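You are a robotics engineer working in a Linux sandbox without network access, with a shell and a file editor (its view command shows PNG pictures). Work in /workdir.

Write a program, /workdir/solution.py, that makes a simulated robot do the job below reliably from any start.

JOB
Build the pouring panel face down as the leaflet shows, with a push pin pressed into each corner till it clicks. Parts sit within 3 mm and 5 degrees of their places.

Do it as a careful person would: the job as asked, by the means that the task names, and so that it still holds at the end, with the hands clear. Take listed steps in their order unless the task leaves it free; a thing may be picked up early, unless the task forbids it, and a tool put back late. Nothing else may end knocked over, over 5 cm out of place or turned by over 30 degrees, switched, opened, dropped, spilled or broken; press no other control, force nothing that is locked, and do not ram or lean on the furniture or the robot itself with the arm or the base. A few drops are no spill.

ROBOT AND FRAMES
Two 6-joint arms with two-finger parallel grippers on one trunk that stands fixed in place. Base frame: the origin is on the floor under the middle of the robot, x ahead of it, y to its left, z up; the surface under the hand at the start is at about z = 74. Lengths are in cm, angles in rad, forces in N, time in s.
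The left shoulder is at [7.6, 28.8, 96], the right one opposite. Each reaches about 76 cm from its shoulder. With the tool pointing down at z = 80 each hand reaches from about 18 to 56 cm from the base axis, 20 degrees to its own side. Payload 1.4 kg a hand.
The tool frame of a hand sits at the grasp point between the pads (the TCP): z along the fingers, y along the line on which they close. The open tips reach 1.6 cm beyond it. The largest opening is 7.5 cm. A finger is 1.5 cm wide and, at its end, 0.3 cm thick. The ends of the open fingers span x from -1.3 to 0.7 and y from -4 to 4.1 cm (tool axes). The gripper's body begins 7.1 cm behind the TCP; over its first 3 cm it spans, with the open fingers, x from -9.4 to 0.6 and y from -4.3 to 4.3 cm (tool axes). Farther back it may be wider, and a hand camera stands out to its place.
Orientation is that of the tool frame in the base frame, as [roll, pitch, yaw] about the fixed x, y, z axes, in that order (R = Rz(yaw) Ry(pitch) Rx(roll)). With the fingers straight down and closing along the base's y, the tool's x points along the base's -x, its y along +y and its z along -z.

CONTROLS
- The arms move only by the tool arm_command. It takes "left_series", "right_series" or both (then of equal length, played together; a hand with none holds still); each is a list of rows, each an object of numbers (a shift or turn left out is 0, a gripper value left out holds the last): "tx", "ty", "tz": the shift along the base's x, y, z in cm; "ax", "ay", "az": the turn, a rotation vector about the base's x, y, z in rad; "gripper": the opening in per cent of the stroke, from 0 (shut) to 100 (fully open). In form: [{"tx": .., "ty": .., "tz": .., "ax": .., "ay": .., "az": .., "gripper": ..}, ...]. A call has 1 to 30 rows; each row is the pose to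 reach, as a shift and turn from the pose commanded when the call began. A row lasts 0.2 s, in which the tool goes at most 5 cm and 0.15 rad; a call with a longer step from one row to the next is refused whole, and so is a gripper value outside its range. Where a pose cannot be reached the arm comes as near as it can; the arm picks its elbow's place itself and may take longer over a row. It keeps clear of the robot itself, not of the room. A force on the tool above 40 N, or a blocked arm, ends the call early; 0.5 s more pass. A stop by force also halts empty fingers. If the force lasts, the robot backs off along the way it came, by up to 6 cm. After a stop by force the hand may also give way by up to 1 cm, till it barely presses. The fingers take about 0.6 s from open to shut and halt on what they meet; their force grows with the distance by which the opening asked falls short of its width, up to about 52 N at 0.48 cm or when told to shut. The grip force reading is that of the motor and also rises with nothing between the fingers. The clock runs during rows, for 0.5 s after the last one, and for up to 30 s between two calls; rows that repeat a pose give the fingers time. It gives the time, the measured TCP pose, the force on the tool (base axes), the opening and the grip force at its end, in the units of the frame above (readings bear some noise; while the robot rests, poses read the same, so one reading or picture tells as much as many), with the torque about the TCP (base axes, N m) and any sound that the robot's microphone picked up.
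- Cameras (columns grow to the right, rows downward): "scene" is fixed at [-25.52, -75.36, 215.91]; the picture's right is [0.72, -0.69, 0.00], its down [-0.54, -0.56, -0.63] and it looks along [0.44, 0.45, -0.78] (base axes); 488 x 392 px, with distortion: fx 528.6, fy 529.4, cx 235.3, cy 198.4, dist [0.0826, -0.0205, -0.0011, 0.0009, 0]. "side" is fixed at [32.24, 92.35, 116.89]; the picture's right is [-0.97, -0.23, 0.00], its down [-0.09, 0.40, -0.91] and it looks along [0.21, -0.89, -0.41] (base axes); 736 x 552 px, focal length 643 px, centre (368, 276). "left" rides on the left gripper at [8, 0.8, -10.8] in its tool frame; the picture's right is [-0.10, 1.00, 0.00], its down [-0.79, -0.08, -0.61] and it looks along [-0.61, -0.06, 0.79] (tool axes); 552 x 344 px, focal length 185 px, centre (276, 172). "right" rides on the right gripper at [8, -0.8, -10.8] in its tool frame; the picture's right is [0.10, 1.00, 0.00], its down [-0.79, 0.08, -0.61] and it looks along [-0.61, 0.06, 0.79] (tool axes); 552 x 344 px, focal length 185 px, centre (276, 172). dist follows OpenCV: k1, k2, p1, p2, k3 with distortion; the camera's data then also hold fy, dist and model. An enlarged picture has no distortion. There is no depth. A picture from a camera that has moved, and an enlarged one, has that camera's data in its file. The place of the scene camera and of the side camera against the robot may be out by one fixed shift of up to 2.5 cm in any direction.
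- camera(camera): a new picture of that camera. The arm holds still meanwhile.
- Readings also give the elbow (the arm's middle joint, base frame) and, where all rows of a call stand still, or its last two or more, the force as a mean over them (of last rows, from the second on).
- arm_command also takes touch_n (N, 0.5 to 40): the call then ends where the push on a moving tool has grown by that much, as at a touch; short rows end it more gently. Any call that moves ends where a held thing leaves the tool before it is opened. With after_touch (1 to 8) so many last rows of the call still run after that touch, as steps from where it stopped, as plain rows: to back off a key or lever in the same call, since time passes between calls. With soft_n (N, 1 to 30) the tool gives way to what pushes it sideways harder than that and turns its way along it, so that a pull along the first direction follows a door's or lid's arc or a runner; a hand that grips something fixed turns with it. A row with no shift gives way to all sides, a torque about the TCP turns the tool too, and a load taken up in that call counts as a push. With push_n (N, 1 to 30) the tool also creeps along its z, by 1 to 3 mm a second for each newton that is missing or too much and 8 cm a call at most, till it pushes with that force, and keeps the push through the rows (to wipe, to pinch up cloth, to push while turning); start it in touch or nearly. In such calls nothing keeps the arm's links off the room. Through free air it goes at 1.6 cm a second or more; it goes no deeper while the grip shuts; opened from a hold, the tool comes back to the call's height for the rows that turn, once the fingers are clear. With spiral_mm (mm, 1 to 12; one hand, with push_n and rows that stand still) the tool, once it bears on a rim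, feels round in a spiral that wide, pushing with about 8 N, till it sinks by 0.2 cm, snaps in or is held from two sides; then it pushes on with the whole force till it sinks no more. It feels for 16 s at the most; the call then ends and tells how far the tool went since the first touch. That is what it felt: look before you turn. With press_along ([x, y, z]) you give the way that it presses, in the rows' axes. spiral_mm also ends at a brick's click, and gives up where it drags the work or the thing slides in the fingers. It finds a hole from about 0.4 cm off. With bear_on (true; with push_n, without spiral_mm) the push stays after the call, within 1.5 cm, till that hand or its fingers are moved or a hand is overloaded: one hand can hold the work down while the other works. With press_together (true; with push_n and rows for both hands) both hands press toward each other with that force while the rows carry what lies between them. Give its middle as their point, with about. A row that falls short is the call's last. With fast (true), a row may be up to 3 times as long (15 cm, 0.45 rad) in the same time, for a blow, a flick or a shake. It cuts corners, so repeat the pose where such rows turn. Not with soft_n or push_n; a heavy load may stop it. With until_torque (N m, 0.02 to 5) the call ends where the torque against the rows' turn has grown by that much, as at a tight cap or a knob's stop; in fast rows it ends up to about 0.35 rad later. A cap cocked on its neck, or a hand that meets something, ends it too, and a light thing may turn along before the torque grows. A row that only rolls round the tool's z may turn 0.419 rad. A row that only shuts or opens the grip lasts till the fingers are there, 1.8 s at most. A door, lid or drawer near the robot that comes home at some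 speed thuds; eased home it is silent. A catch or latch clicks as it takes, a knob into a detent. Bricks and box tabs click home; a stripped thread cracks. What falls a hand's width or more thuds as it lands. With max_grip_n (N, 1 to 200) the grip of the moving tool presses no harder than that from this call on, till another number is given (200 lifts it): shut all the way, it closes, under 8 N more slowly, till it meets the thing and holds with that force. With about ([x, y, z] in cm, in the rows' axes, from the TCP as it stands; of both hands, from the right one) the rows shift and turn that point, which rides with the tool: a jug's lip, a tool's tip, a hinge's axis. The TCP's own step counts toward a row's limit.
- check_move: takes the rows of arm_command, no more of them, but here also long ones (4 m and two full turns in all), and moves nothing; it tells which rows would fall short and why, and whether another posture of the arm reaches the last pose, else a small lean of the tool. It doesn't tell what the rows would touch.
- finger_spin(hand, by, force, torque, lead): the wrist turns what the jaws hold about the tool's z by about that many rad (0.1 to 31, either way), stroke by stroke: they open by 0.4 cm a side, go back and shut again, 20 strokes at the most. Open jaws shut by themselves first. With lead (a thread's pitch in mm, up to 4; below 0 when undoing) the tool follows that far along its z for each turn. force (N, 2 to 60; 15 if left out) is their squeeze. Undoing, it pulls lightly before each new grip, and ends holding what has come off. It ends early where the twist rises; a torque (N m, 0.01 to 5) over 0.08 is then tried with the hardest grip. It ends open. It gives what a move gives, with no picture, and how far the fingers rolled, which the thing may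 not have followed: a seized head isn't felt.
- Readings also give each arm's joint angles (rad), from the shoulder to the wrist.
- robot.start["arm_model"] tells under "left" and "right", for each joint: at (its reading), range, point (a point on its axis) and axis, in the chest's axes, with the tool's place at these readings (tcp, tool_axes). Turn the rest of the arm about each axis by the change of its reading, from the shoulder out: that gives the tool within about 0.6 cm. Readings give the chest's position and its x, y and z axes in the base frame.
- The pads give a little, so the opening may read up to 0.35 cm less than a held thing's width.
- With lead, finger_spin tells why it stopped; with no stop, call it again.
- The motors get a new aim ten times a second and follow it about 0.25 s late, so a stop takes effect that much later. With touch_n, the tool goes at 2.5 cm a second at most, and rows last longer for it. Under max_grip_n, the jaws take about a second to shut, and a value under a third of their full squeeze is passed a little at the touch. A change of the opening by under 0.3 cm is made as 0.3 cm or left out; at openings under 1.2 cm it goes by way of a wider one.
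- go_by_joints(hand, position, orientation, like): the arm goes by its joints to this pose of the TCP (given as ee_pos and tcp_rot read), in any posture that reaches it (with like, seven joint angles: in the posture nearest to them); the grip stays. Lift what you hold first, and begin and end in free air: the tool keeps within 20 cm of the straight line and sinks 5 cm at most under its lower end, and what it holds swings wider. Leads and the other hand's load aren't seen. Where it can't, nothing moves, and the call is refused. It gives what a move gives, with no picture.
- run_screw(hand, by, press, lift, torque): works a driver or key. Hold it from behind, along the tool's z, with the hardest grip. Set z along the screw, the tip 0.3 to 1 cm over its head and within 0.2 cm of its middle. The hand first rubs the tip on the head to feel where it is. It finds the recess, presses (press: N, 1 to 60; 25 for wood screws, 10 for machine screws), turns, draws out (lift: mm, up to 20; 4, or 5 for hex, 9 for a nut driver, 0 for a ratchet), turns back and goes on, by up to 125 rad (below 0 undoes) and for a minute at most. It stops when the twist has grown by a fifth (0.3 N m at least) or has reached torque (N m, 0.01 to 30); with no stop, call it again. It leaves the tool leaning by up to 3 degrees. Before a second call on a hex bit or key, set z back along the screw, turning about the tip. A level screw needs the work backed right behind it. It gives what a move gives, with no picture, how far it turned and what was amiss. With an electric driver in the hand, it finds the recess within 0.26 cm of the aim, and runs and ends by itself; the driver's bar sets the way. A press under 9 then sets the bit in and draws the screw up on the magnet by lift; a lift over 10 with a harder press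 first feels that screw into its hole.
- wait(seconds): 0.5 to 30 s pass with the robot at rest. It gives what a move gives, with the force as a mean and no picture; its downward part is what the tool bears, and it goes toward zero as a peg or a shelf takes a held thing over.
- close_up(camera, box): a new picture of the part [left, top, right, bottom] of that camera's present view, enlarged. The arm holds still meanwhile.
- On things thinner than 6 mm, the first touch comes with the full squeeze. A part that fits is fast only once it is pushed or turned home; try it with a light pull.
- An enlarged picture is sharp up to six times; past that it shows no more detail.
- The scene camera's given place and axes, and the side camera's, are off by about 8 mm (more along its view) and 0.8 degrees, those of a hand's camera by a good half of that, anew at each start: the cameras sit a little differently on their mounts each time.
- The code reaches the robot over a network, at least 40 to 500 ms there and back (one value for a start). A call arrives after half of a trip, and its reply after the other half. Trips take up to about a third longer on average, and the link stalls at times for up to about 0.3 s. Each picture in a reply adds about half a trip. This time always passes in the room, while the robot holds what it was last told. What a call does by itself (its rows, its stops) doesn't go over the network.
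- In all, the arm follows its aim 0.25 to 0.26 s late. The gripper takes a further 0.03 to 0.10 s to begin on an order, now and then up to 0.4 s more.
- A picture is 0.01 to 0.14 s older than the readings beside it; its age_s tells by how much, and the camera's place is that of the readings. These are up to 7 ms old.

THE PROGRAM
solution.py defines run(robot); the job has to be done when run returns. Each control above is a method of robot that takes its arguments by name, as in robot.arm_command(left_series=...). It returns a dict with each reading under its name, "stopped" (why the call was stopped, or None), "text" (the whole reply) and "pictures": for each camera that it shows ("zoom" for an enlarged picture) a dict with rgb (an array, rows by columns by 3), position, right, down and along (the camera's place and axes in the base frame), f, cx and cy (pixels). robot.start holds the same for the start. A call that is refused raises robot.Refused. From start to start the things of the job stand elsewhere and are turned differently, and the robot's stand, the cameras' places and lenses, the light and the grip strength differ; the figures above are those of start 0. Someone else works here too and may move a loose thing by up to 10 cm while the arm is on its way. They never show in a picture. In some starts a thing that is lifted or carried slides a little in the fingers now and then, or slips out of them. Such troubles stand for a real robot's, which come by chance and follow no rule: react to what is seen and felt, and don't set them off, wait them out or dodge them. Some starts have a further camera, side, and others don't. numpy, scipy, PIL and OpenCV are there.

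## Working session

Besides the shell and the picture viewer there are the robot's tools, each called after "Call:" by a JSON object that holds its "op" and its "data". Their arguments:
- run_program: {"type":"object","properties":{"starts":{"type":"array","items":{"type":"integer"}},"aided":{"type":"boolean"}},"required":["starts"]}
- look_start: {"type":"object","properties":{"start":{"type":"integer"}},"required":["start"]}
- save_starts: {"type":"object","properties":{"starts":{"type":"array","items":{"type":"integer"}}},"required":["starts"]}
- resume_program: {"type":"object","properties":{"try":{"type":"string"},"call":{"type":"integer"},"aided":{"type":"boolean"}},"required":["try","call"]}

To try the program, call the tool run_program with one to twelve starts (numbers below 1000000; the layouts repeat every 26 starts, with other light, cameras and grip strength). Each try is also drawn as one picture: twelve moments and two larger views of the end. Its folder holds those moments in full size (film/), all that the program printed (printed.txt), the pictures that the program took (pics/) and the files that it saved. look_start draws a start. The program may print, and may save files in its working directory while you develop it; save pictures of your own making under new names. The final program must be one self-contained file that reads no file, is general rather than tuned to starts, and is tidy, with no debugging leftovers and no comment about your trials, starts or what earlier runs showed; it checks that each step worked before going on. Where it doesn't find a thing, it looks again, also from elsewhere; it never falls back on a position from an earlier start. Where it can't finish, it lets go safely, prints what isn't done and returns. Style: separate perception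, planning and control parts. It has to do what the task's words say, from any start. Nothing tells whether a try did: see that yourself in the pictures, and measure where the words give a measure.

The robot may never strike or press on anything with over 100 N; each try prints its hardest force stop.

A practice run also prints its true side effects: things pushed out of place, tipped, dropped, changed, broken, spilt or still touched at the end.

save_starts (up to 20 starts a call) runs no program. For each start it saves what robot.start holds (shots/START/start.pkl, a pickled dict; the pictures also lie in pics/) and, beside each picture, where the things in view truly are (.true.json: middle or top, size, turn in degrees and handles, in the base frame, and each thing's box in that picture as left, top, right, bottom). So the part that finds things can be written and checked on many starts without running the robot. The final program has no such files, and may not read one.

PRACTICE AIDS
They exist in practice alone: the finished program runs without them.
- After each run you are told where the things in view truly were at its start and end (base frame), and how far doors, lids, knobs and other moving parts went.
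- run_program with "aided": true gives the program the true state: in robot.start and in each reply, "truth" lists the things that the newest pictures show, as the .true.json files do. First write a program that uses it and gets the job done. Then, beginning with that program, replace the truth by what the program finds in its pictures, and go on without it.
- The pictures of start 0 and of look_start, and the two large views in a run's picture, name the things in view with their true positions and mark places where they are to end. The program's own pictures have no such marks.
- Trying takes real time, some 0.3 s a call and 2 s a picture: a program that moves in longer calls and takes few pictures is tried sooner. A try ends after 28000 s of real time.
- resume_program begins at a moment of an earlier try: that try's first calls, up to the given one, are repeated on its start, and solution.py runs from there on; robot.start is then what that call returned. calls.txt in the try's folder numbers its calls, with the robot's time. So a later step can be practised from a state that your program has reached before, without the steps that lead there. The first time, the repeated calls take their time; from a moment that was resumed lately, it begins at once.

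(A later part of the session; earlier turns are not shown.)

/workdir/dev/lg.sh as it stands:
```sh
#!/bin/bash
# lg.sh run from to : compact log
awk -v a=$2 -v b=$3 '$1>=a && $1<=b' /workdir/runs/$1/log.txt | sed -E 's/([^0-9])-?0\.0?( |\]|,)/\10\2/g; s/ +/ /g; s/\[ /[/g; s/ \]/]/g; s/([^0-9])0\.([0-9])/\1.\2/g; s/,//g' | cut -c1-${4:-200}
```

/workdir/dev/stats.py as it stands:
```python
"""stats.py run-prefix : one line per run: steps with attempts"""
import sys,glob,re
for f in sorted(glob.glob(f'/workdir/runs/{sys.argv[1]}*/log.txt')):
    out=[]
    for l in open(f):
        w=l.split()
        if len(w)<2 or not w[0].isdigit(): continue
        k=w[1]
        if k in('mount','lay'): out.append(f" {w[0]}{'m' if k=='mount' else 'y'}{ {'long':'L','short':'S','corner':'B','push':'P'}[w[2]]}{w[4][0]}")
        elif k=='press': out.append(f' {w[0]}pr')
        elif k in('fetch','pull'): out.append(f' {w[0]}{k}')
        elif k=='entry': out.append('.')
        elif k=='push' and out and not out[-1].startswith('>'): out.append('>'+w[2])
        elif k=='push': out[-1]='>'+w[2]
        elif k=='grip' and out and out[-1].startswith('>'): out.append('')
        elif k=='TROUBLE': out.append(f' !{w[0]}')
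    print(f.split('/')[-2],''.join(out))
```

Call:
{"op": "run_program", "data": {"starts": [38,40,69,45,72,28,29,31,58,36,37,41]}}

```text
start 38: the program ran to its end; ended at 1489 s after 1081 calls; force stops 0; side effects: none; picture: runs/041_start38/film.png
truly, at the start (base frame, cm): long bar middle [59.2, 52.2, 75.0], turned 3.0 degrees; short bar middle [42.0, -2.3, 75.0], turned 19.0 degrees; long bar middle [45.6, 43.5, 75.0], turned -4.0 degrees; short bar middle [56.1, -33.9, 75.0], turned -150.0 degrees; corner block middle [47.1, 36.3, 74.9], turned 170.0 degrees; corner block middle [45.6, 66.3, 74.9], turned -144.0 degrees; corner block middle [50.8, -11.6, 74.9], turned 170.0 degrees; corner block middle [49.0, -21.7, 74.9], turned 134.0 degrees; blue push pin middle [68.0, 2.3, 75.2], turned -166.0 degrees; blue push pin middle [65.6, -8.0, 75.2], turned 1.0 degrees; blue push pin middle [31.9, -18.0, 75.2], turned -165.0 degrees; blue push pin middle [77.6, -16.7, 75.2], turned -40.0 degrees; birch panel middle [47.0, 17.0, 75.9], turned -90.0 degrees
truly, at the end (base frame, cm): long bar middle [38.1, 16.9, 75.9], turned -90.0 degrees; short bar middle [47.0, 28.4, 75.9], turned 0.0 degrees; long bar middle [56.1, 17.0, 75.9], turned -90.0 degrees; short bar middle [47.2, 5.4, 75.9], turned -179.0 degrees; corner block middle [54.5, 26.8, 76.4], turned 0.0 degrees; corner block middle [39.7, 26.7, 76.4], turned 90.0 degrees; corner block middle [39.8, 7.0, 76.4], turned -180.0 degrees; corner block middle [54.6, 7.0, 76.4], turned -90.0 degrees; blue push pin middle [56.0, 28.4, 78.4], turned -90.0 degrees; blue push pin middle [38.2, 5.4, 78.4], turned -128.0 degrees; blue push pin middle [56.1, 5.4, 78.4], turned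 -148.0 degrees; blue push pin middle [38.1, 28.4, 78.4], turned 73.0 degrees
LEFT [0, 0, 0, 0] real 1091 troubles ['750:a push pin is not where it was']

start 40: the program ran to its end; ended at 1756 s after 1305 calls; force stops 0; side effects: none; picture: runs/041_start40/film.png
truly, at the start (base frame, cm): long bar middle [50.1, 27.7, 75.0], turned -1.0 degrees; short bar middle [44.7, -13.5, 75.0], turned -2.0 degrees; long bar middle [50.7, 34.5, 75.0], turned 7.0 degrees; short bar middle [42.6, -18.8, 75.0], turned -5.0 degrees; corner block middle [33.8, 44.5, 74.9], turned -125.0 degrees; corner block middle [48.2, 48.3, 74.9], turned -136.0 degrees; corner block middle [41.3, -29.2, 74.9], turned -93.0 degrees; corner block middle [77.2, -13.9, 74.9], turned 55.0 degrees; blue push pin middle [73.2, -26.2, 75.2], turned -5.0 degrees; blue push pin middle [54.3, -41.6, 75.2], turned -110.0 degrees; blue push pin middle [52.1, -25.9, 75.2], turned -36.0 degrees; blue push pin middle [65.2, -10.5, 75.2], turned -131.0 degrees; birch panel middle [47.0, 7.0, 75.9], turned -90.0 degrees
truly, at the end (base frame, cm): long bar middle [56.0, 7.0, 75.9], turned -90.0 degrees; short bar middle [47.1, -4.5, 75.9], turned 0.0 degrees; long bar middle [38.0, 7.0, 75.9], turned -90.0 degrees; short bar middle [46.9, 18.6, 75.9], turned 0.0 degrees; corner block middle [54.3, 17.0, 76.4], turned 1.0 degrees; corner block middle [39.6, -2.8, 76.4], turned -179.0 degrees; corner block middle [54.4, -2.9, 76.4], turned -90.0 degrees; corner block middle [39.6, 17.0, 76.4], turned 90.0 degrees; blue push pin middle [55.9, 18.6, 78.4], turned -22.0 degrees; blue push pin middle [38.1, -4.5, 78.4], turned -62.0 degrees; blue push pin middle [38.0, 18.5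, 78.4], turned -170.0 degrees; blue push pin middle [56.0, -4.4, 78.4], turned -86.0 degrees
LEFT [0, 0, 0, 0] real 1268 troubles ['422:the right arm was stopped: stopp', '432:a short bar is not where it was', '596:the right arm was stopped: stopp']

start 69: the program ran to its end; ended at 1426 s after 1087 calls; force stops 0; side effects: none; picture: runs/041_start69/film.png
truly, at the start (base frame, cm): long bar middle [46.5, 21.6, 75.0], turned 168.0 degrees; short bar middle [44.5, -17.4, 75.0], turned -3.0 degrees; long bar middle [59.1, 29.5, 75.0], turned 6.0 degrees; short bar middle [50.9, -28.3, 75.0], turned -14.0 degrees; corner block middle [42.9, 47.8, 74.9], turned -74.0 degrees; corner block middle [55.5, 37.2, 74.9], turned -11.0 degrees; corner block middle [75.4, -42.9, 74.9], turned 78.0 degrees; corner block middle [54.8, -41.7, 74.9], turned -15.0 degrees; blue push pin middle [67.3, -5.2, 75.2], turned -16.0 degrees; blue push pin middle [36.3, -23.1, 75.2], turned 118.0 degrees; blue push pin middle [42.9, -38.1, 75.2], turned -144.0 degrees; blue push pin middle [78.7, -30.1, 75.2], turned 154.0 degrees; birch panel middle [52.0, 2.0, 75.9], turned -90.0 degrees
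truly, at the end (base frame, cm): long bar middle [57.1, 2.1, 75.9], turned 90.0 degrees; short bar middle [48.1, -9.4, 75.9], turned 0.0 degrees; long bar middle [39.1, 2.0, 75.9], turned -90.0 degrees; short bar middle [48.1, 13.6, 75.9], turned 0.0 degrees; corner block middle [40.6, 11.9, 76.4], turned 90.0 degrees; corner block middle [55.4, 12.0, 76.4], turned 0.0 degrees; corner block middle [40.7, -7.9, 76.4], turned -179.0 degrees; corner block middle [55.5, -7.8, 76.4], turned -90.0 degrees; blue push pin middle [57.0, 13.6, 78.4], turned -179.0 degrees; blue push pin middle [39.0, 13.5, 78.4], turned 92.0 degrees; blue push pin middle [57.1, -9.4, 78.4], turned -163.0 degrees; blue push pin middle [70.6, -30.6, 75.2], turned 150.0 degrees; birch panel middle [48.1, 2.0, 75.9], turned -90.0 degrees
LEFT [0, 0, 0, 1] real 1119 troubles ['317:a long bar is not where it was', '1087:there is no way for a push pin', '1087:there is no way for a push pin', '1087:there is no way for a push pin', '1087:there is no way for a push pin', '1087:there is no way for a push pin']

start 45: the program ran to its end; ended at 2580 s after 1582 calls; force stops 0; side effects: none; picture: runs/041_start45/film.png
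truly, at the start (base frame, cm): long bar middle [59.3, 36.0, 75.0], turned 10.0 degrees; short bar middle [50.3, -5.2, 75.0], turned -7.0 degrees; long bar middle [56.0, 45.0, 75.0], turned -4.0 degrees; short bar middle [37.0, -21.6, 75.0], turned 93.0 degrees; corner block middle [65.8, 55.4, 74.9], turned 35.0 degrees; corner block middle [43.5, 65.1, 74.9], turned 112.0 degrees; corner block middle [44.2, -14.4, 74.9], turned 171.0 degrees; corner block middle [73.0, 2.7, 74.9], turned 168.0 degrees; blue push pin middle [75.6, -10.5, 75.2], turned -73.0 degrees; blue push pin middle [47.2, -22.4, 75.2], turned -80.0 degrees; blue push pin middle [51.6, -30.3, 75.2], turned -70.0 degrees; blue push pin middle [56.9, -16.3, 75.2], turned -21.0 degrees; birch panel middle [52.0, 17.0, 75.9], turned -90.0 degrees
truly, at the end (base frame, cm): long bar middle [57.1, 17.0, 75.9], turned -90.0 degrees; short bar middle [48.1, 5.6, 75.9], turned 0.0 degrees; long bar middle [39.1, 17.2, 75.9], turned -90.0 degrees; short bar middle [48.2, 28.6, 75.9], turned 180.0 degrees; corner block middle [55.5, 7.1, 76.4], turned -90.0 degrees; corner block middle [40.9, 27.1, 76.4], turned 90.0 degrees; corner block middle [40.7, 7.2, 76.4], turned 180.0 degrees; corner block middle [55.5, 27.0, 76.4], turned 0.0 degrees; blue push pin middle [57.1, 28.6, 78.4], turned -45.0 degrees; blue push pin middle [57.0, 5.6, 78.4], turned -178.0 degrees; blue push pin middle [39.2, 28.6, 78.4], turned -137.0 degrees; blue push pin middle [39.1, 5.7, 78.4], turned 169.0 degrees
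LEFT [0, 0, 0, 0] real 1638 troubles ['251:a short bar is not where it was', '1066:the corner block does not go on ']

start 72: the program ran to its end; ended at 113 s after 46 calls; force stops 0; side effects: none; picture: runs/041_start72/film.png
truly, at the start (base frame, cm): long bar middle [47.6, 28.4, 75.0], turned -9.0 degrees; short bar middle [47.3, -13.9, 75.0], turned 1.0 degrees; long bar middle [58.4, 36.6, 75.0], turned 175.0 degrees; short bar middle [50.6, -19.4, 75.0], turned 5.0 degrees; corner block middle [53.9, 51.7, 74.9], turned 38.0 degrees; corner block middle [44.6, 47.5, 74.9], turned 25.0 degrees; corner block middle [39.0, -26.5, 74.9], turned 88.0 degrees; corner block middle [76.8, -25.3, 74.9], turned 89.0 degrees; blue push pin middle [55.9, -28.1, 75.2], turned -103.0 degrees; blue push pin middle [66.6, 13.4, 75.2], turned 1.0 degrees; blue push pin middle [59.0, -41.7, 75.2], turned -51.0 degrees; blue push pin middle [42.0, -37.5, 75.2], turned -137.0 degrees; birch panel middle [52.0, 7.0, 75.9], turned -90.0 degrees
truly, at the end (base frame, cm): long bar middle [47.6, 28.4, 75.0], turned -9.0 degrees; short bar middle [47.3, -13.9, 75.0], turned 1.0 degrees; long bar middle [58.4, 36.6, 75.0], turned 175.0 degrees; short bar middle [50.6, -19.4, 75.0], turned 5.0 degrees; corner block middle [53.9, 51.7, 74.9], turned 38.0 degrees; corner block middle [44.6, 47.5, 74.9], turned 25.0 degrees; corner block middle [39.0, -26.5, 74.9], turned 88.0 degrees; corner block middle [76.8, -25.3, 74.9], turned 89.0 degrees; blue push pin middle [55.9, -28.1, 75.2], turned -103.0 degrees; blue push pin middle [66.6, 13.4, 75.2], turned 1.0 degrees; blue push pin middle [59.0, -41.7, 75.2], turned -51.0 degrees; blue push pin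 middle [42.0, -37.5, 75.2], turned -137.0 degrees; birch panel middle [52.0, 7.0, 75.9], turned -90.0 degrees
v/sol.py", line 2010, in begin
    self.calibrate(first, anchored=False)
    ~~~~~~~~~~~~~~^^^^^^^^^^^^^^^^^^^^^^^
  File "/workdir/dev/sol.py", line 1959, in calibrate
    raise Trouble(f'the {hand.name} camera does not make out the panel')
sol.Trouble: the right camera does not make out the panel

LEFT [2, 2, 4, 4] real 79 troubles []

start 28: the program ran to its end; ended at 1621 s after 1204 calls; force stops 0; side effects: none; picture: runs/041_start28/film.png
truly, at the start (base frame, cm): long bar middle [51.4, 27.4, 75.0], turned 4.0 degrees; short bar middle [43.9, -14.9, 75.0], turned 0.0 degrees; long bar middle [44.1, 32.9, 75.0], turned 3.0 degrees; short bar middle [47.9, -32.2, 75.0], turned 64.0 degrees; corner block middle [61.6, 40.9, 74.9], turned -149.0 degrees; corner block middle [43.6, 54.8, 74.9], turned 65.0 degrees; corner block middle [33.6, -28.7, 74.9], turned 109.0 degrees; corner block middle [65.9, -42.2, 74.9], turned 102.0 degrees; blue push pin middle [71.1, -16.2, 75.2], turned -154.0 degrees; blue push pin middle [63.9, -2.4, 75.2], turned 150.0 degrees; blue push pin middle [72.2, -22.4, 75.2], turned -144.0 degrees; blue push pin middle [58.4, -38.5, 75.2], turned -99.0 degrees; birch panel middle [47.0, 7.0, 75.9], turned -90.0 degrees
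truly, at the end (base frame, cm): long bar middle [56.0, 7.1, 75.9], turned -90.0 degrees; short bar middle [47.0, 18.5, 75.9], turned 0.0 degrees; long bar middle [38.1, 6.9, 75.9], turned -90.0 degrees; short bar middle [47.1, -4.5, 75.9], turned 1.0 degrees; corner block middle [39.6, 16.9, 76.4], turned 91.0 degrees; corner block middle [54.4, 17.0, 76.4], turned 0.0 degrees; corner block middle [39.8, -2.9, 76.4], turned -180.0 degrees; corner block middle [54.5, -2.8, 76.4], turned -89.0 degrees; blue push pin middle [55.9, 18.6, 78.4], turned -6.0 degrees; blue push pin middle [38.2, -4.6, 78.4], turned 48.0 degrees; blue push pin middle [56.1, -4.4, 78.4], turned -158.0 degrees; blue push pin middle [38.0, 18.4, 78.4], turned -178.0 degrees
LEFT [0, 0, 0, 0] real 1213 troubles ['696:the push pin is not to be seen i', '845:the push pin is not to be seen i']

start 29: the program ran to its end; ended at 1784 s after 1104 calls; force stops 0; side effects: none; picture: runs/041_start29/film.png
truly, at the start (base frame, cm): long bar middle [47.0, 37.5, 75.0], turned 0.0 degrees; short bar middle [47.7, -7.9, 75.0], turned 24.0 degrees; long bar middle [43.0, 47.0, 75.0], turned 6.0 degrees; short bar middle [29.6, 3.4, 75.0], turned 98.0 degrees; corner block middle [33.6, 61.1, 74.9], turned 40.0 degrees; corner block middle [31.4, 30.9, 74.9], turned -123.0 degrees; corner block middle [69.7, -4.2, 74.9], turned -180.0 degrees; corner block middle [58.6, -30.4, 74.9], turned 6.0 degrees; blue push pin middle [66.0, 19.6, 75.2], turned 145.0 degrees; blue push pin middle [68.4, -21.0, 75.2], turned -72.0 degrees; blue push pin middle [50.8, -21.4, 75.2], turned -67.0 degrees; blue push pin middle [39.5, -24.9, 75.2], turned 146.0 degrees; birch panel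 middle [47.0, 17.0, 75.9], turned -90.0 degrees
truly, at the end (base frame, cm): long bar middle [38.5, 16.9, 75.9], turned -89.0 degrees; short bar middle [47.6, 5.5, 75.9], turned 1.0 degrees; long bar middle [56.4, 17.1, 75.9], turned 91.0 degrees; short bar middle [47.2, 28.6, 75.9], turned -179.0 degrees; corner block middle [54.7, 27.0, 76.4], turned 1.0 degrees; corner block middle [39.9, 26.8, 76.4], turned 90.0 degrees; corner block middle [54.9, 7.2, 76.4], turned -88.0 degrees; corner block middle [40.2, 7.0, 76.4], turned -178.0 degrees; blue push pin middle [56.5, 5.7, 78.4], turned -166.0 degrees; blue push pin middle [38.6, 5.4, 78.4], turned -179.0 degrees; blue push pin middle [56.2, 28.6, 78.4], turned -122.0 degrees; blue push pin middle [38.3, 28.4, 78.4], turned -170.0 degrees
LEFT [0, 0, 0, 0] real 1233 troubles ['98:the left arm was stopped: stoppe']

start 31: the program ran to its end; ended at 1280 s after 877 calls; force stops 0; side effects: none; picture: runs/041_start31/film.png
truly, at the start (base frame, cm): long bar middle [56.7, 43.8, 75.0], turned -84.0 degrees; short bar middle [28.6, -16.7, 75.0], turned -90.0 degrees; long bar middle [34.0, 60.4, 75.0], turned 76.0 degrees; short bar middle [34.2, -1.5, 75.0], turned 2.0 degrees; corner block middle [44.0, 61.9, 74.9], turned 126.0 degrees; corner block middle [37.1, 39.8, 74.9], turned -66.0 degrees; corner block middle [35.6, -17.8, 74.9], turned -165.0 degrees; corner block middle [45.4, -11.8, 74.9], turned 158.0 degrees; blue push pin middle [50.9, -12.1, 75.2], turned 169.0 degrees; blue push pin middle [61.0, 18.9, 75.2], turned 15.0 degrees; blue push pin middle [45.0, -27.9, 75.2], turned -143.0 degrees; blue push pin middle [62.8, 0.9, 75.2], turned -147.0 degrees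; birch panel middle [42.0, 17.0, 75.9], turned -90.0 degrees
truly, at the end (base frame, cm): long bar middle [32.9, 17.2, 75.9], turned 90.0 degrees; short bar middle [41.8, 5.6, 75.9], turned 0.0 degrees; long bar middle [50.9, 17.0, 75.9], turned -91.0 degrees; short bar middle [42.0, 28.6, 75.9], turned -1.0 degrees; corner block middle [49.2, 7.2, 76.4], turned -91.0 degrees; corner block middle [49.4, 27.0, 76.4], turned 0.0 degrees; corner block middle [34.6, 27.0, 76.4], turned 90.0 degrees; corner block middle [34.5, 7.3, 76.4], turned 180.0 degrees; blue push pin middle [32.9, 5.7, 78.4], turned -50.0 degrees; blue push pin middle [33.1, 28.7, 78.4], turned -162.0 degrees; blue push pin middle [50.8, 5.5, 78.4], turned -156.0 degrees; blue push pin middle [51.0, 28.5, 78.4], turned -137.0 degrees
LEFT [0, 0, 0, 0] real 924 troubles ['151:a long bar is not where it was']

start 58: the program ran to its end; ended at 1353 s after 927 calls; force stops 0; side effects: none; picture: runs/041_start58/film.png
truly, at the start (base frame, cm): long bar middle [31.6, 60.3, 75.0], turned 78.0 degrees; short bar middle [32.7, -29.9, 75.0], turned 147.0 degrees; long bar middle [44.9, 38.4, 75.0], turned -23.0 degrees; short bar middle [40.7, -10.2, 75.0], turned 61.0 degrees; corner block middle [57.1, 59.2, 74.9], turned 114.0 degrees; corner block middle [22.4, 37.9, 74.9], turned 79.0 degrees; corner block middle [29.3, -6.5, 74.9], turned -178.0 degrees; corner block middle [47.3, -28.0, 74.9], turned 61.0 degrees; blue push pin middle [56.4, 3.8, 75.2], turned 71.0 degrees; blue push pin middle [55.8, 15.7, 75.2], turned 120.0 degrees; blue push pin middle [60.4, -13.9, 75.2], turned -166.0 degrees; blue push pin middle [55.1, -22.0, 75.2], turned 26.0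 degrees; birch panel middle [37.0, 17.0, 75.9], turned -90.0 degrees
truly, at the end (base frame, cm): long bar middle [46.0, 16.9, 75.9], turned -90.0 degrees; short bar middle [37.0, 5.5, 75.9], turned -180.0 degrees; long bar middle [28.0, 17.1, 75.9], turned -90.0 degrees; short bar middle [37.0, 28.6, 75.9], turned 180.0 degrees; corner block middle [44.3, 7.1, 76.4], turned -89.0 degrees; corner block middle [29.7, 27.0, 76.4], turned 89.0 degrees; corner block middle [44.4, 26.9, 76.4], turned 1.0 degrees; corner block middle [29.6, 7.1, 76.4], turned -180.0 degrees; blue push pin middle [46.0, 28.5, 78.4], turned -152.0 degrees; blue push pin middle [28.1, 28.6, 78.4], turned -136.0 degrees; blue push pin middle [45.9, 5.5, 78.4], turned -162.0 degrees; blue push pin middle [28.0, 5.6, 78.4], turned 82.0 degrees; birch panel middle [37.0, 17.0, 75.9], turned -90.0 degrees
LEFT [0, 0, 0, 0] real 989 troubles []

start 36: the program ran to its end; ended at 1492 s after 1133 calls; force stops 0; side effects: none; picture: runs/041_start36/film.png
truly, at the start (base frame, cm): long bar middle [47.8, 32.3, 75.0], turned 2.0 degrees; short bar middle [44.4, -5.8, 75.0], turned 8.0 degrees; long bar middle [46.7, 37.1, 75.0], turned 2.0 degrees; short bar middle [71.3, -18.9, 75.0], turned 122.0 degrees; corner block middle [41.4, 44.5, 74.9], turned 34.0 degrees; corner block middle [53.4, 44.0, 74.9], turned 33.0 degrees; corner block middle [35.2, -23.1, 74.9], turned 142.0 degrees; corner block middle [56.3, -37.2, 74.9], turned -102.0 degrees; blue push pin middle [58.5, -10.2, 75.4], turned 119.0 degrees; blue push pin middle [63.9, 14.4, 75.2], turned 152.0 degrees; blue push pin middle [51.3, -12.5, 75.2], turned -45.0 degrees; blue push pin middle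 [61.9, 5.0, 75.2], turned 55.0 degrees; birch panel middle [47.0, 12.0, 75.9], turned -90.0 degrees
truly, at the end (base frame, cm): long bar middle [35.1, 11.6, 75.9], turned -89.0 degrees; short bar middle [44.3, 0.2, 75.9], turned 1.0 degrees; long bar middle [53.1, 11.8, 75.9], turned -89.0 degrees; short bar middle [44.0, 23.3, 75.9], turned 1.0 degrees; corner block middle [51.4, 21.8, 76.4], turned 0.0 degrees; corner block middle [36.7, 21.6, 76.4], turned 92.0 degrees; corner block middle [36.9, 1.8, 76.4], turned -180.0 degrees; corner block middle [51.6, 1.9, 76.4], turned -89.0 degrees; blue push pin middle [35.3, 0.1, 78.4], turned -75.0 degrees; blue push pin middle [53.2, 0.3, 78.4], turned 177.0 degrees; blue push pin middle [35.0, 23.2, 78.4], turned -171.0 degrees; blue push pin middle [52.9, 23.3, 78.4], turned -172.0 degrees
LEFT [0, 0, 0, 0] real 1131 troubles ['165:a long bar is not where it was']

start 37: the program ran to its end; ended at 1520 s after 1137 calls; force stops 0; side effects: none; picture: runs/041_start37/film.png
truly, at the start (base frame, cm): long bar middle [43.5, 31.9, 75.0], turned -2.0 degrees; short bar middle [34.1, -9.2, 75.0], turned 170.0 degrees; long bar middle [32.8, 39.1, 75.0], turned -11.0 degrees; short bar middle [26.1, -24.4, 75.0], turned -128.0 degrees; corner block middle [30.1, 51.0, 74.9], turned -61.0 degrees; corner block middle [46.8, 48.0, 74.9], turned 64.0 degrees; corner block middle [65.2, -19.9, 74.9], turned -164.0 degrees; corner block middle [43.5, -21.9, 74.9], turned 77.0 degrees; blue push pin middle [54.2, 12.1, 75.2], turned 175.0 degrees; blue push pin middle [45.8, -35.8, 75.2], turned -154.0 degrees; blue push pin middle [59.4, -10.0, 75.2], turned -79.0 degrees; blue push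 pin middle [55.4, -27.5, 75.2], turned -121.0 degrees; birch panel middle [37.0, 12.0, 75.9], turned -90.0 degrees
truly, at the end (base frame, cm): long bar middle [45.9, 11.9, 75.9], turned -90.0 degrees; short bar middle [37.0, 23.4, 75.9], turned 180.0 degrees; long bar middle [27.9, 11.9, 75.9], turned -90.0 degrees; short bar middle [37.0, 0.4, 75.9], turned -180.0 degrees; corner block middle [29.6, 21.8, 76.4], turned 90.0 degrees; corner block middle [44.3, 21.8, 76.4], turned 0.0 degrees; corner block middle [44.3, 2.0, 76.4], turned -90.0 degrees; corner block middle [29.6, 2.1, 76.4], turned -180.0 degrees; blue push pin middle [28.0, 0.3, 78.4], turned 83.0 degrees; blue push pin middle [45.9, 23.4, 78.4], turned -123.0 degrees; blue push pin middle [28.0, 23.4, 78.4], turned -115.0 degrees; blue push pin middle [45.9, 0.4, 78.4], turned -169.0 degrees
LEFT [0, 0, 0, 0] real 1202 troubles ['655:the corner block does not go on ']

start 41: the program ran to its end; ended at 1681 s after 1147 calls; force stops 0; side effects: none; picture: runs/041_start41/film.png
truly, at the start (base frame, cm): long bar middle [49.2, 29.9, 75.0], turned -24.0 degrees; short bar middle [27.2, -12.6, 75.0], turned 99.0 degrees; long bar middle [36.6, 40.8, 75.0], turned 2.0 degrees; short bar middle [62.8, -32.7, 75.0], turned 70.0 degrees; corner block middle [38.0, 56.2, 74.9], turned -105.0 degrees; corner block middle [60.2, 15.5, 74.9], turned 26.0 degrees; corner block middle [28.0, -28.7, 74.9], turned -21.0 degrees; corner block middle [38.2, -15.5, 74.9], turned -117.0 degrees; blue push pin middle [61.3, 0.0, 75.2], turned 164.0 degrees; blue push pin middle [40.6, -26.1, 75.2], turned 148.0 degrees; blue push pin middle [50.0, -26.1, 75.2], turned -120.0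 degrees; blue push pin middle [58.0, -11.0, 75.2], turned -50.0 degrees; birch panel middle [42.0, 7.0, 75.9], turned -90.0 degrees
truly, at the end (base frame, cm): long bar middle [50.9, 7.0, 75.9], turned -90.0 degrees; short bar middle [42.0, -4.5, 75.9], turned -180.0 degrees; long bar middle [33.0, 6.9, 75.9], turned -90.0 degrees; short bar middle [41.9, 18.5, 75.9], turned -180.0 degrees; corner block middle [49.3, 16.9, 76.4], turned 0.0 degrees; corner block middle [34.7, -3.0, 76.4], turned -180.0 degrees; corner block middle [34.6, 16.9, 76.4], turned 90.0 degrees; corner block middle [49.3, -2.9, 76.4], turned -90.0 degrees; blue push pin middle [50.9, 18.5, 78.4], turned -65.0 degrees; blue push pin middle [51.0, -4.5, 78.4], turned 175.0 degrees; blue push pin middle [33.1, -4.6, 78.4], turned -86.0 degrees; blue push pin middle [32.9, 18.4, 78.4], turned -37.0 degrees
LEFT [0, 0, 0, 0] real 1209 troubles ['134:a long bar is not where it was', '421:the short bar does not go on its', '826:the fingers do not get down to t']
```

```bash
cd /workdir; cp -r src tmp/src_v6; python3 dev/stats.py 041; cat dev/vv.py; ls runs/041_start72/v | head -30; python3 dev/vv.py 041_start72 0 30 4
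```

```text
041_start28  99fetch 139yLl 165mLl. 223mLl. 267mSr. 318yBr 349yPr 380yPr 411yPr 441mSl. 481mBl. 527mBr. 570mBr.. 632mBl. 679mPl. !696 697yPl 727mPr. 749pr>8>22>17 823mPl. !845 846yPl 877mPr.. 925pr>8>17 980mPl.. 1029pr>8>26>17 1098yPr 1125mPr.. 1173pr>8>17
041_start29  97mLl !98 123mLl. 180mLl. 233mSl. 280yPr 310yPl 339yBr 364mSr. 414mBl... 508mBl. 554mBl. 610mBr. 669mPl. 694pr>8>26>22 768mPr... 833pr>8>26>17 903mPr. 936pr>8>26>13 1011yPr 1040mPl. 1065pr>8>22
041_start31  108mLl. !151 171mLl.. 243mSl. 283yPl 312mSl. 364mBl. 407mBl.. 481mBr. 534mBl. 578mPl. 600pr>8>22 648mPr. 671pr>8>17 718mPl. 739pr>8>17 791yPl 818mPr. 843pr>8>17
041_start36  105fetch 152ySr !165 188mLl.. 243pull 285mLl. 336mSr. 386yPl 413yPl 441ySr 468mSl. 508mBl. 551mBr. 595mBr. 653mBl... 756mPr. 777pr>8>17 836mPr. 856pr>8>17 914mPr... 981pr>8>13 1035yPr 1062mPr. 1093pr>8>17
041_start37  111mLl. 169mLl.. 239mSl.. 320yBr 346mSr. 387mBl. 431mBl.. 497mBl. 540mBr..... !655 656yBr 683mBl... 770mPr. 793pr>8>22 842yPr 869mPr. 894pr>8>22 941yPr 968mPr. 990pr>8>17 1046yPr 1073mPl. 1096pr>8>26>17
041_start38  103fetch 159ySr 186mLl. 245mLl. 293mSl. 348yPr 376yPl 405mSr. 450mBl. 494mBr. 546mBl. 593yBr 626mBl.. 692mPl. 714pr>8>22 !750 774mPr. 796pr>8>26>17 879mPr.. 927pr>8>17 989yPr 1019mPl. 1041pr>8>22
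041_start40  97fetch 153fetch 210ySr 236mLl... 366mLl. !422 !432 453ySr 485mSr. 538yPr 566yPr !596 618yBr 646mSl. 693mBr. 740mBl.. 810mBl. 851mBr. 897mPr.. 952pr>8>17 1016mPl. 1043pr>8>26>17 1110yPr 1136mPr. 1160pr>8>13 1215yPr 1242mPr. 1265pr>8>17
041_start41  104mLl. !134 154mLl. 198mSl. 242yPr 286mSr..... !421 422ySr 456mSl. 500mBr. 546mBl.. 613yBl 644mBl.. 711mBr. 758mPr. 778pr>8>17 !826 847mPl.. 888pr>8>22 946yPr 973mPr. 1001pr>8>22 1051yPr 1077mPr. 1112pr>8>17
041_start45  103fetch 160fetch 199fetch 238yLl !251 271fetch 319ySr 351mLl. 391pull 438mLl. 498mSl. 553fetch 608ySl 639yBl 665yBl 709yPr 736mSl. 781mBl. 833mBl. 889mBl... 981mBr..... !1066 1067yBr 1097mBl. 1141mPl. 1164pr>8>22 1213yPr 1241mPl. 1273pr>8>17 1343yPr 1369mPr.. 1433pr>8>17 1493yPr 1521mPr. 1544pr>8>17
041_start58  106mLl. 150mLl. 193mSr. 235yPl 261yBl 288yPr 318mSl.. 380mBl.. 447mBl. 499mBr. 554mBl. 600mPl. 620pr>8>17 672mPr. 697pr>8>17 746yPl 773mPr. 794pr>8>17 845yPr 874mPl. 894pr>8>17
041_start69  96fetch 153fetch 202fetch 243fetch 275fetch 304ySr !317 340mLl. 372pull 416mLl. 470mSr. 512yBr 539yPr 565mSr.. 645mBl. 696mBr. 748mBl.. 810mBl. 860mPr. 882pr>8>17 929mPr. 957pr>8>26>17 1032mPl. 1052pr>8>17 !1087 !1087 !1087 !1087 !1087
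041_start72 
"""montage of logged views: vv.py run from to [cols]"""
import sys,glob,cv2,os
sys.path.insert(0,'/workdir/dev'); from mont import mont
r,a,b=sys.argv[1],int(sys.argv[2]),int(sys.argv[3]); cols=int(sys.argv[4]) if len(sys.argv)>4 else 3
fs=[f for f in sorted(glob.glob(f'/workdir/runs/{r}/v/*.jpg')) if a<=int(os.path.basename(f)[:4])<=b]
mont([cv2.imread(f) for f in fs[:24]],cols,'/workdir/tmp/p.png',min(552,1400//cols)); print(len(fs))
0004_001.jpg
0005_002.jpg
0007_003.jpg
0009_004.jpg
0011_005.jpg
0013_006.jpg
0015_007.jpg
0017_008.jpg
0019_009.jpg
0021_010.jpg
0023_011.jpg
0025_012.jpg
0028_013.jpg
0030_014.jpg
0032_015.jpg
0034_016.jpg
0036_017.jpg
0038_018.jpg
0040_019.jpg
0042_020.jpg
0045_021.jpg
14
```

View /workdir/tmp/p.png

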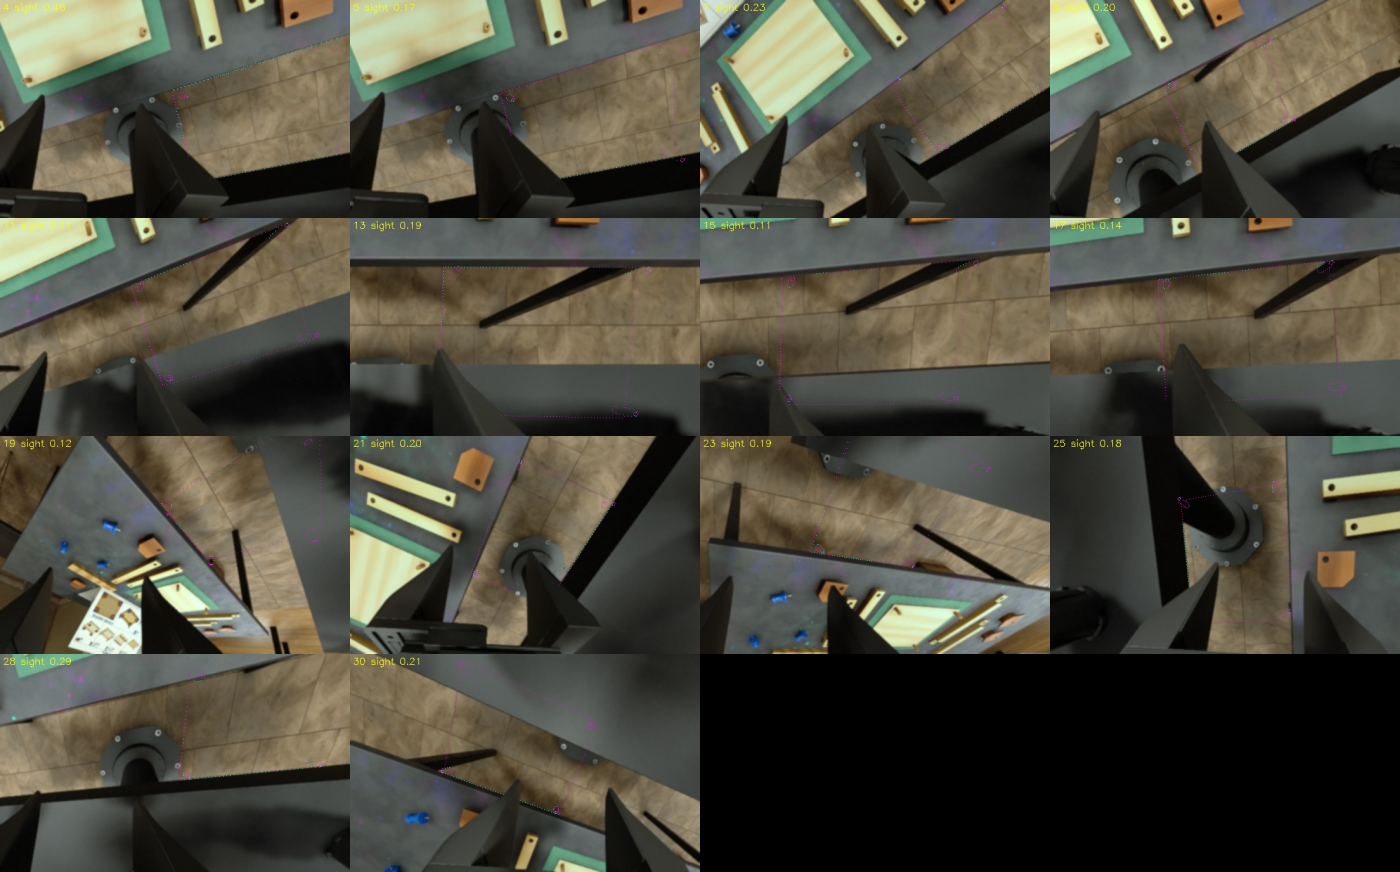

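```bash
cd /workdir; dev/lg.sh 041_start69 60 345 170 | grep -v "load\|look"; echo; dev/lg.sh 041_start69 490 570 170 | grep  "pick\|lay\|confirm\|grip"; dev/lg.sh 041_start69 1080 1090 | head -8; grep -h "sight" /dev/null; echo; dev/lg.sh 041_start29 85 125; echo; dev/lg.sh 041_start40 415 455;  dev/lg.sh 041_start40 585 620
```

```text
 80 pick rake right short bar for [76. -43. 75.] cost -9.3
 83 confirm .92 moved [-.02 -.06 .06 0 0 0]
 85 confirm .91 moved [.02 -.04 0 0 0 0]
 94 grip 2.32 of 2.4 miss [-.02 -.01 -.1] z [.42 -.03 -.91] y [.07 1. 0]
 96 fetch corner block [76.4 -43.4 75.] by [-11.3 -5. 0] cost -10.3 bar x [.39 -.87 -.31] z [-.73 -.49 .48]
 108 touch miss [[-.1 0 -.3] [-.1 0 -.3]]
 147 drawn miss [[.1 0 0] [.1 .1 0]]
 153 fetch push pin [79.8 -30.7 75.2] by [-8.6 -3.8 0] cost -8.0 bar x [.4 -.89 -.21] z [-.75 -.45 .49]
 166 touch miss [[-.1 -.1 -.2] [-.1 -.1 -.3]]
 196 drawn miss [[0 0 0] [0 0 0]]
 202 fetch push pin [68.6 -5.7 75.1] by [-3.2 -5.5 0] cost -6.8 bar x [.85 -.49 -.21] z [-.09 -.52 .85]
 214 touch miss [[0 0 0] [0 0 .1]]
 235 drawn miss [[0 -.1 -.2] [-.1 -.2 -.2]]
 243 fetch push pin [74.2 -32.5 75.2] by [-3.6 2.6 0] cost -3.6 bar x [.57 .79 -.21] z [-.43 .51 .75]
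 255 touch miss [[.1 -.1 .1] [.1 -.1 .2]]
 270 drawn miss [[-.1 0 .1] [-.1 0 0]]
 275 fetch corner block [29.2 -16. 76.8] by [-4.3 .9 0] cost -3.3 bar x [.21 .98 0] z [.17 -.04 .98]
 287 touch miss [[.2 0 0] [.2 0 .1]]
 302 drawn miss [[-.1 0 0] [0 0 0]]
 304 lay short bar right cost 3.7 from [29. -23. 81.] to [53. -17. 74.] relay True q [.33 .66 1.92 .18 1.68 .32]
 314 pick long bar left cost 1.9 from [48. 21. 75.] to [44. 2. 75.] relay False q [.61 .89 1.39 .82 1.51 -.95]
 317 confirm .00 moved [.13 1.55 0 0 0 .06]
 317 TROUBLE a long bar is not where it was
 324 pick long bar left cost 1.9 from [61. 29. 75.] to [44. 2. 75.] relay False q [.61 .89 1.39 .82 1.51 -.95]
 326 confirm .93 moved [-.14 -.02 .1 0 0 0]
 328 confirm .93 moved [0 -.01 .01 0 0 0]
 338 grip 2.34 of 2.4 miss [-.05 -.05 -.02] z [.08 .01 -1.] y [-.1 1. 0]
 340 mount long bar left cost 1.9 from [60. 29. 79.] to [44. 2. 75.] relay False q [.61 .89 1.4 .82 1.52 -.96]

 496 pick far corner block right cost 4.4 from [67. -48. 75.] to [39. 22. 74.]
 498 confirm 1.18 moved [-.01 -.03 -.15 0 0 0]
 500 confirm 1.09 moved [-.01 -.01 -.03 0 0 0]
 510 grip 5.48 of 5.6 miss [.13 -.11 -.09] z [.64 .29 -.71] y [-.41 .91 0]
 512 lay corner block right cost 3.2 from [67. -48. 79.] to [39. 22. 74.] relay True q [.95 1. 1.37 .04 1.31 -.19]
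 522 pick far push pin right cost 4.7 from [67. -10. 75.] to [52. -34. 75.]
 524 confirm .91 moved [-.19 .02 .01 -.01 0 -.02]
 526 confirm .88 moved [-.02 -.04 -.04 -.01 0 .01]
 537 grip 4.2 of 4.3 miss [-.04 -.02 -.07] z [.68 .18 -.71] y [-.19 .98 .07]
 539 lay push pin right cost 2.9 from [66. -10. 79.] to [52. -34. 75.] relay True q [-.05 .66 2.14 -.38 1.79 .25]
 549 pick short bar right cost 1.5 from [52. -29. 75.] to [49. 13. 75.] relay False q [.93 1.21 .82 .76 2.02 .88]
 551 confirm .93 moved [-.02 -.03 .05 0 0 0]
 553 confirm .91 moved [.03 -.06 -.05 0 0 0]
 563 grip 2.32 of 2.4 miss [-.05 .01 -.08] z [.56 -.14 -.82] y [.25 .97 0]
 565 mount short bar right cost 1.1 from [52. -29. 79.] to [49. 13. 75.] relay False q [.93 1.21 .83 .75 2.02 .87]
1080 push 9 [-.19 .08 .49] [-.1 .4 10.8] slant .00
1081 push 13 [-.23 .09 .39] [.4 .3 13.1] slant .00
1082 ! snap | None
1082 push 17 [-.26 .11 -.08] [.7 .2 16.1] slant .00
1087 inspect .84 all .74 off [[.1 .01 .03]] tilt [-.03 .01]
1087 TROUBLE there is no way for a push pin
1087 TROUBLE there is no way for a push pin
1087 TROUBLE there is no way for a push pin

 95 grip 2.34 of 2.4 miss [-.05 -.13 0] z [.26 0 -.97] y [0 1. 0]
 97 load .87/.87/.87 all .87 gap 2.34 slip [-.01 .04 .09 0 0 0] 
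 97 mount long bar left cost .1 from [46. 37. 80.] to [56. 17. 75.] relay False q [.12 1.11 .96 1.03 1.27 -1.42]
 98 ! None | stopped in row 6 (left hand): the held thing left the tool; the commanded pose is now the measured one
 98 TROUBLE the left arm was stopped: stopped in row 6 (left hand): the held thing left the tool; the commanded pose is now the measured one
 103 look 0 left [35. 21. 96.] 2 2 4 4 1
 103 pick long bar left cost .4 from [43. 47. 75.] to [56. 17. 75.] relay False q [.23 1.18 .85 1.07 1.44 1.83]
 105 confirm .97 moved [-.12 -.09 .05 0 .01 0]
 107 confirm .97 moved [0 0 .02 0 0 0]
 121 grip 2.36 of 2.4 miss [-.04 .03 -.12] z [-.09 0 -1.] y [-.11 .99 .01]
 123 load .94/.94/.92 all .94 gap 2.36 slip [-.04 .02 .03 0 0 0] 
 123 mount long bar left cost .3 from [42. 47. 80.] to [56. 17. 75.] relay False q [.23 1.18 .86 1.06 1.44 1.84]

 421 grip 2.34 of 2.4 miss [.06 .05 .02] z [.08 -.01 -1.] y [.09 1. -.01]
 422 ! None | stopped in row 8 (right hand): the held thing left the tool; the commanded pose is now the measured one
 422 TROUBLE the right arm was stopped: stopped in row 8 (right hand): the held thing left the tool; the commanded pose is now the measured one
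 430 look 0 right [38. -6. 97.] 2 2 4 4 1
 430 pick short bar right cost .4 from [43. -20. 75.] to [43. -19. 75.] relay True q [-.09 .92 1.67 .44 .64 .13]
 432 confirm .00 moved [.18 -.95 0 0 0 -.03]
 432 TROUBLE a short bar is not where it was
 437 look 0 right [38. -6. 97.] 2 2 4 4 1
 437 pick short bar right cost .4 from [41. -25. 75.] to [41. -22. 75.] relay True q [-.15 .87 1.78 .77 .66 -.36]
 439 confirm .75 moved [.05 .01 .13 0 0 0]
 441 confirm .75 moved [.01 -.03 .01 0 0 0]
 451 grip 1.87 of 2.0 miss [.08 0 .11] z [.08 .01 -1.] y [-.19 .98 0]
 453 load .80/.80/.80 all .80 gap 1.87 slip [-.01 0 -.01 0 0 0] 
 453 lay short bar right cost .1 from [41. -25. 80.] to [38. -22. 75.] relay True q [-.21 .72 2.1 .46 .64 -.19]
 455 load .73/.74 all .73 gap 1.87 slip [-.01 .04 .08 0 0 0] 
 595 grip 5.47 of 5.6 miss [-.1 -.17 -.29] z [.69 -.15 -.71] y [.21 .98 0]
 596 ! None | stopped in row 6 (right hand): the held thing left the tool; the commanded pose is now the measured one
 596 TROUBLE the right arm was stopped: stopped in row 6 (right hand): the held thing left the tool; the commanded pose is now the measured one
 602 look 0 right [52. -14. 96.] 2 2 4 4 1
 602 pick far corner block right cost 6.5 from [74. -24. 75.] to [46. -15. 74.]
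 604 confirm 1.16 moved [.04 -.07 -.17 0 0 0]
 606 confirm 1.06 moved [0 -.02 -.02 0 0 0]
 616 grip 5.47 of 5.6 miss [.09 -.06 .02] z [.68 -.17 -.71] y [.23 .97 0]
 618 load .62/.62/.64 all .62 gap 5.47 slip [-.1 .02 .11 -.01 0 0] 
 618 lay corner block right cost 3.2 from [73. -25. 79.] to [46. -15. 74.] relay True q [.08 .89 1.51 .91 .76 -1.74]
 620 load .78/.78 all .78 gap 5.47 slip [-.02 0 .04 0 0 0] 
```

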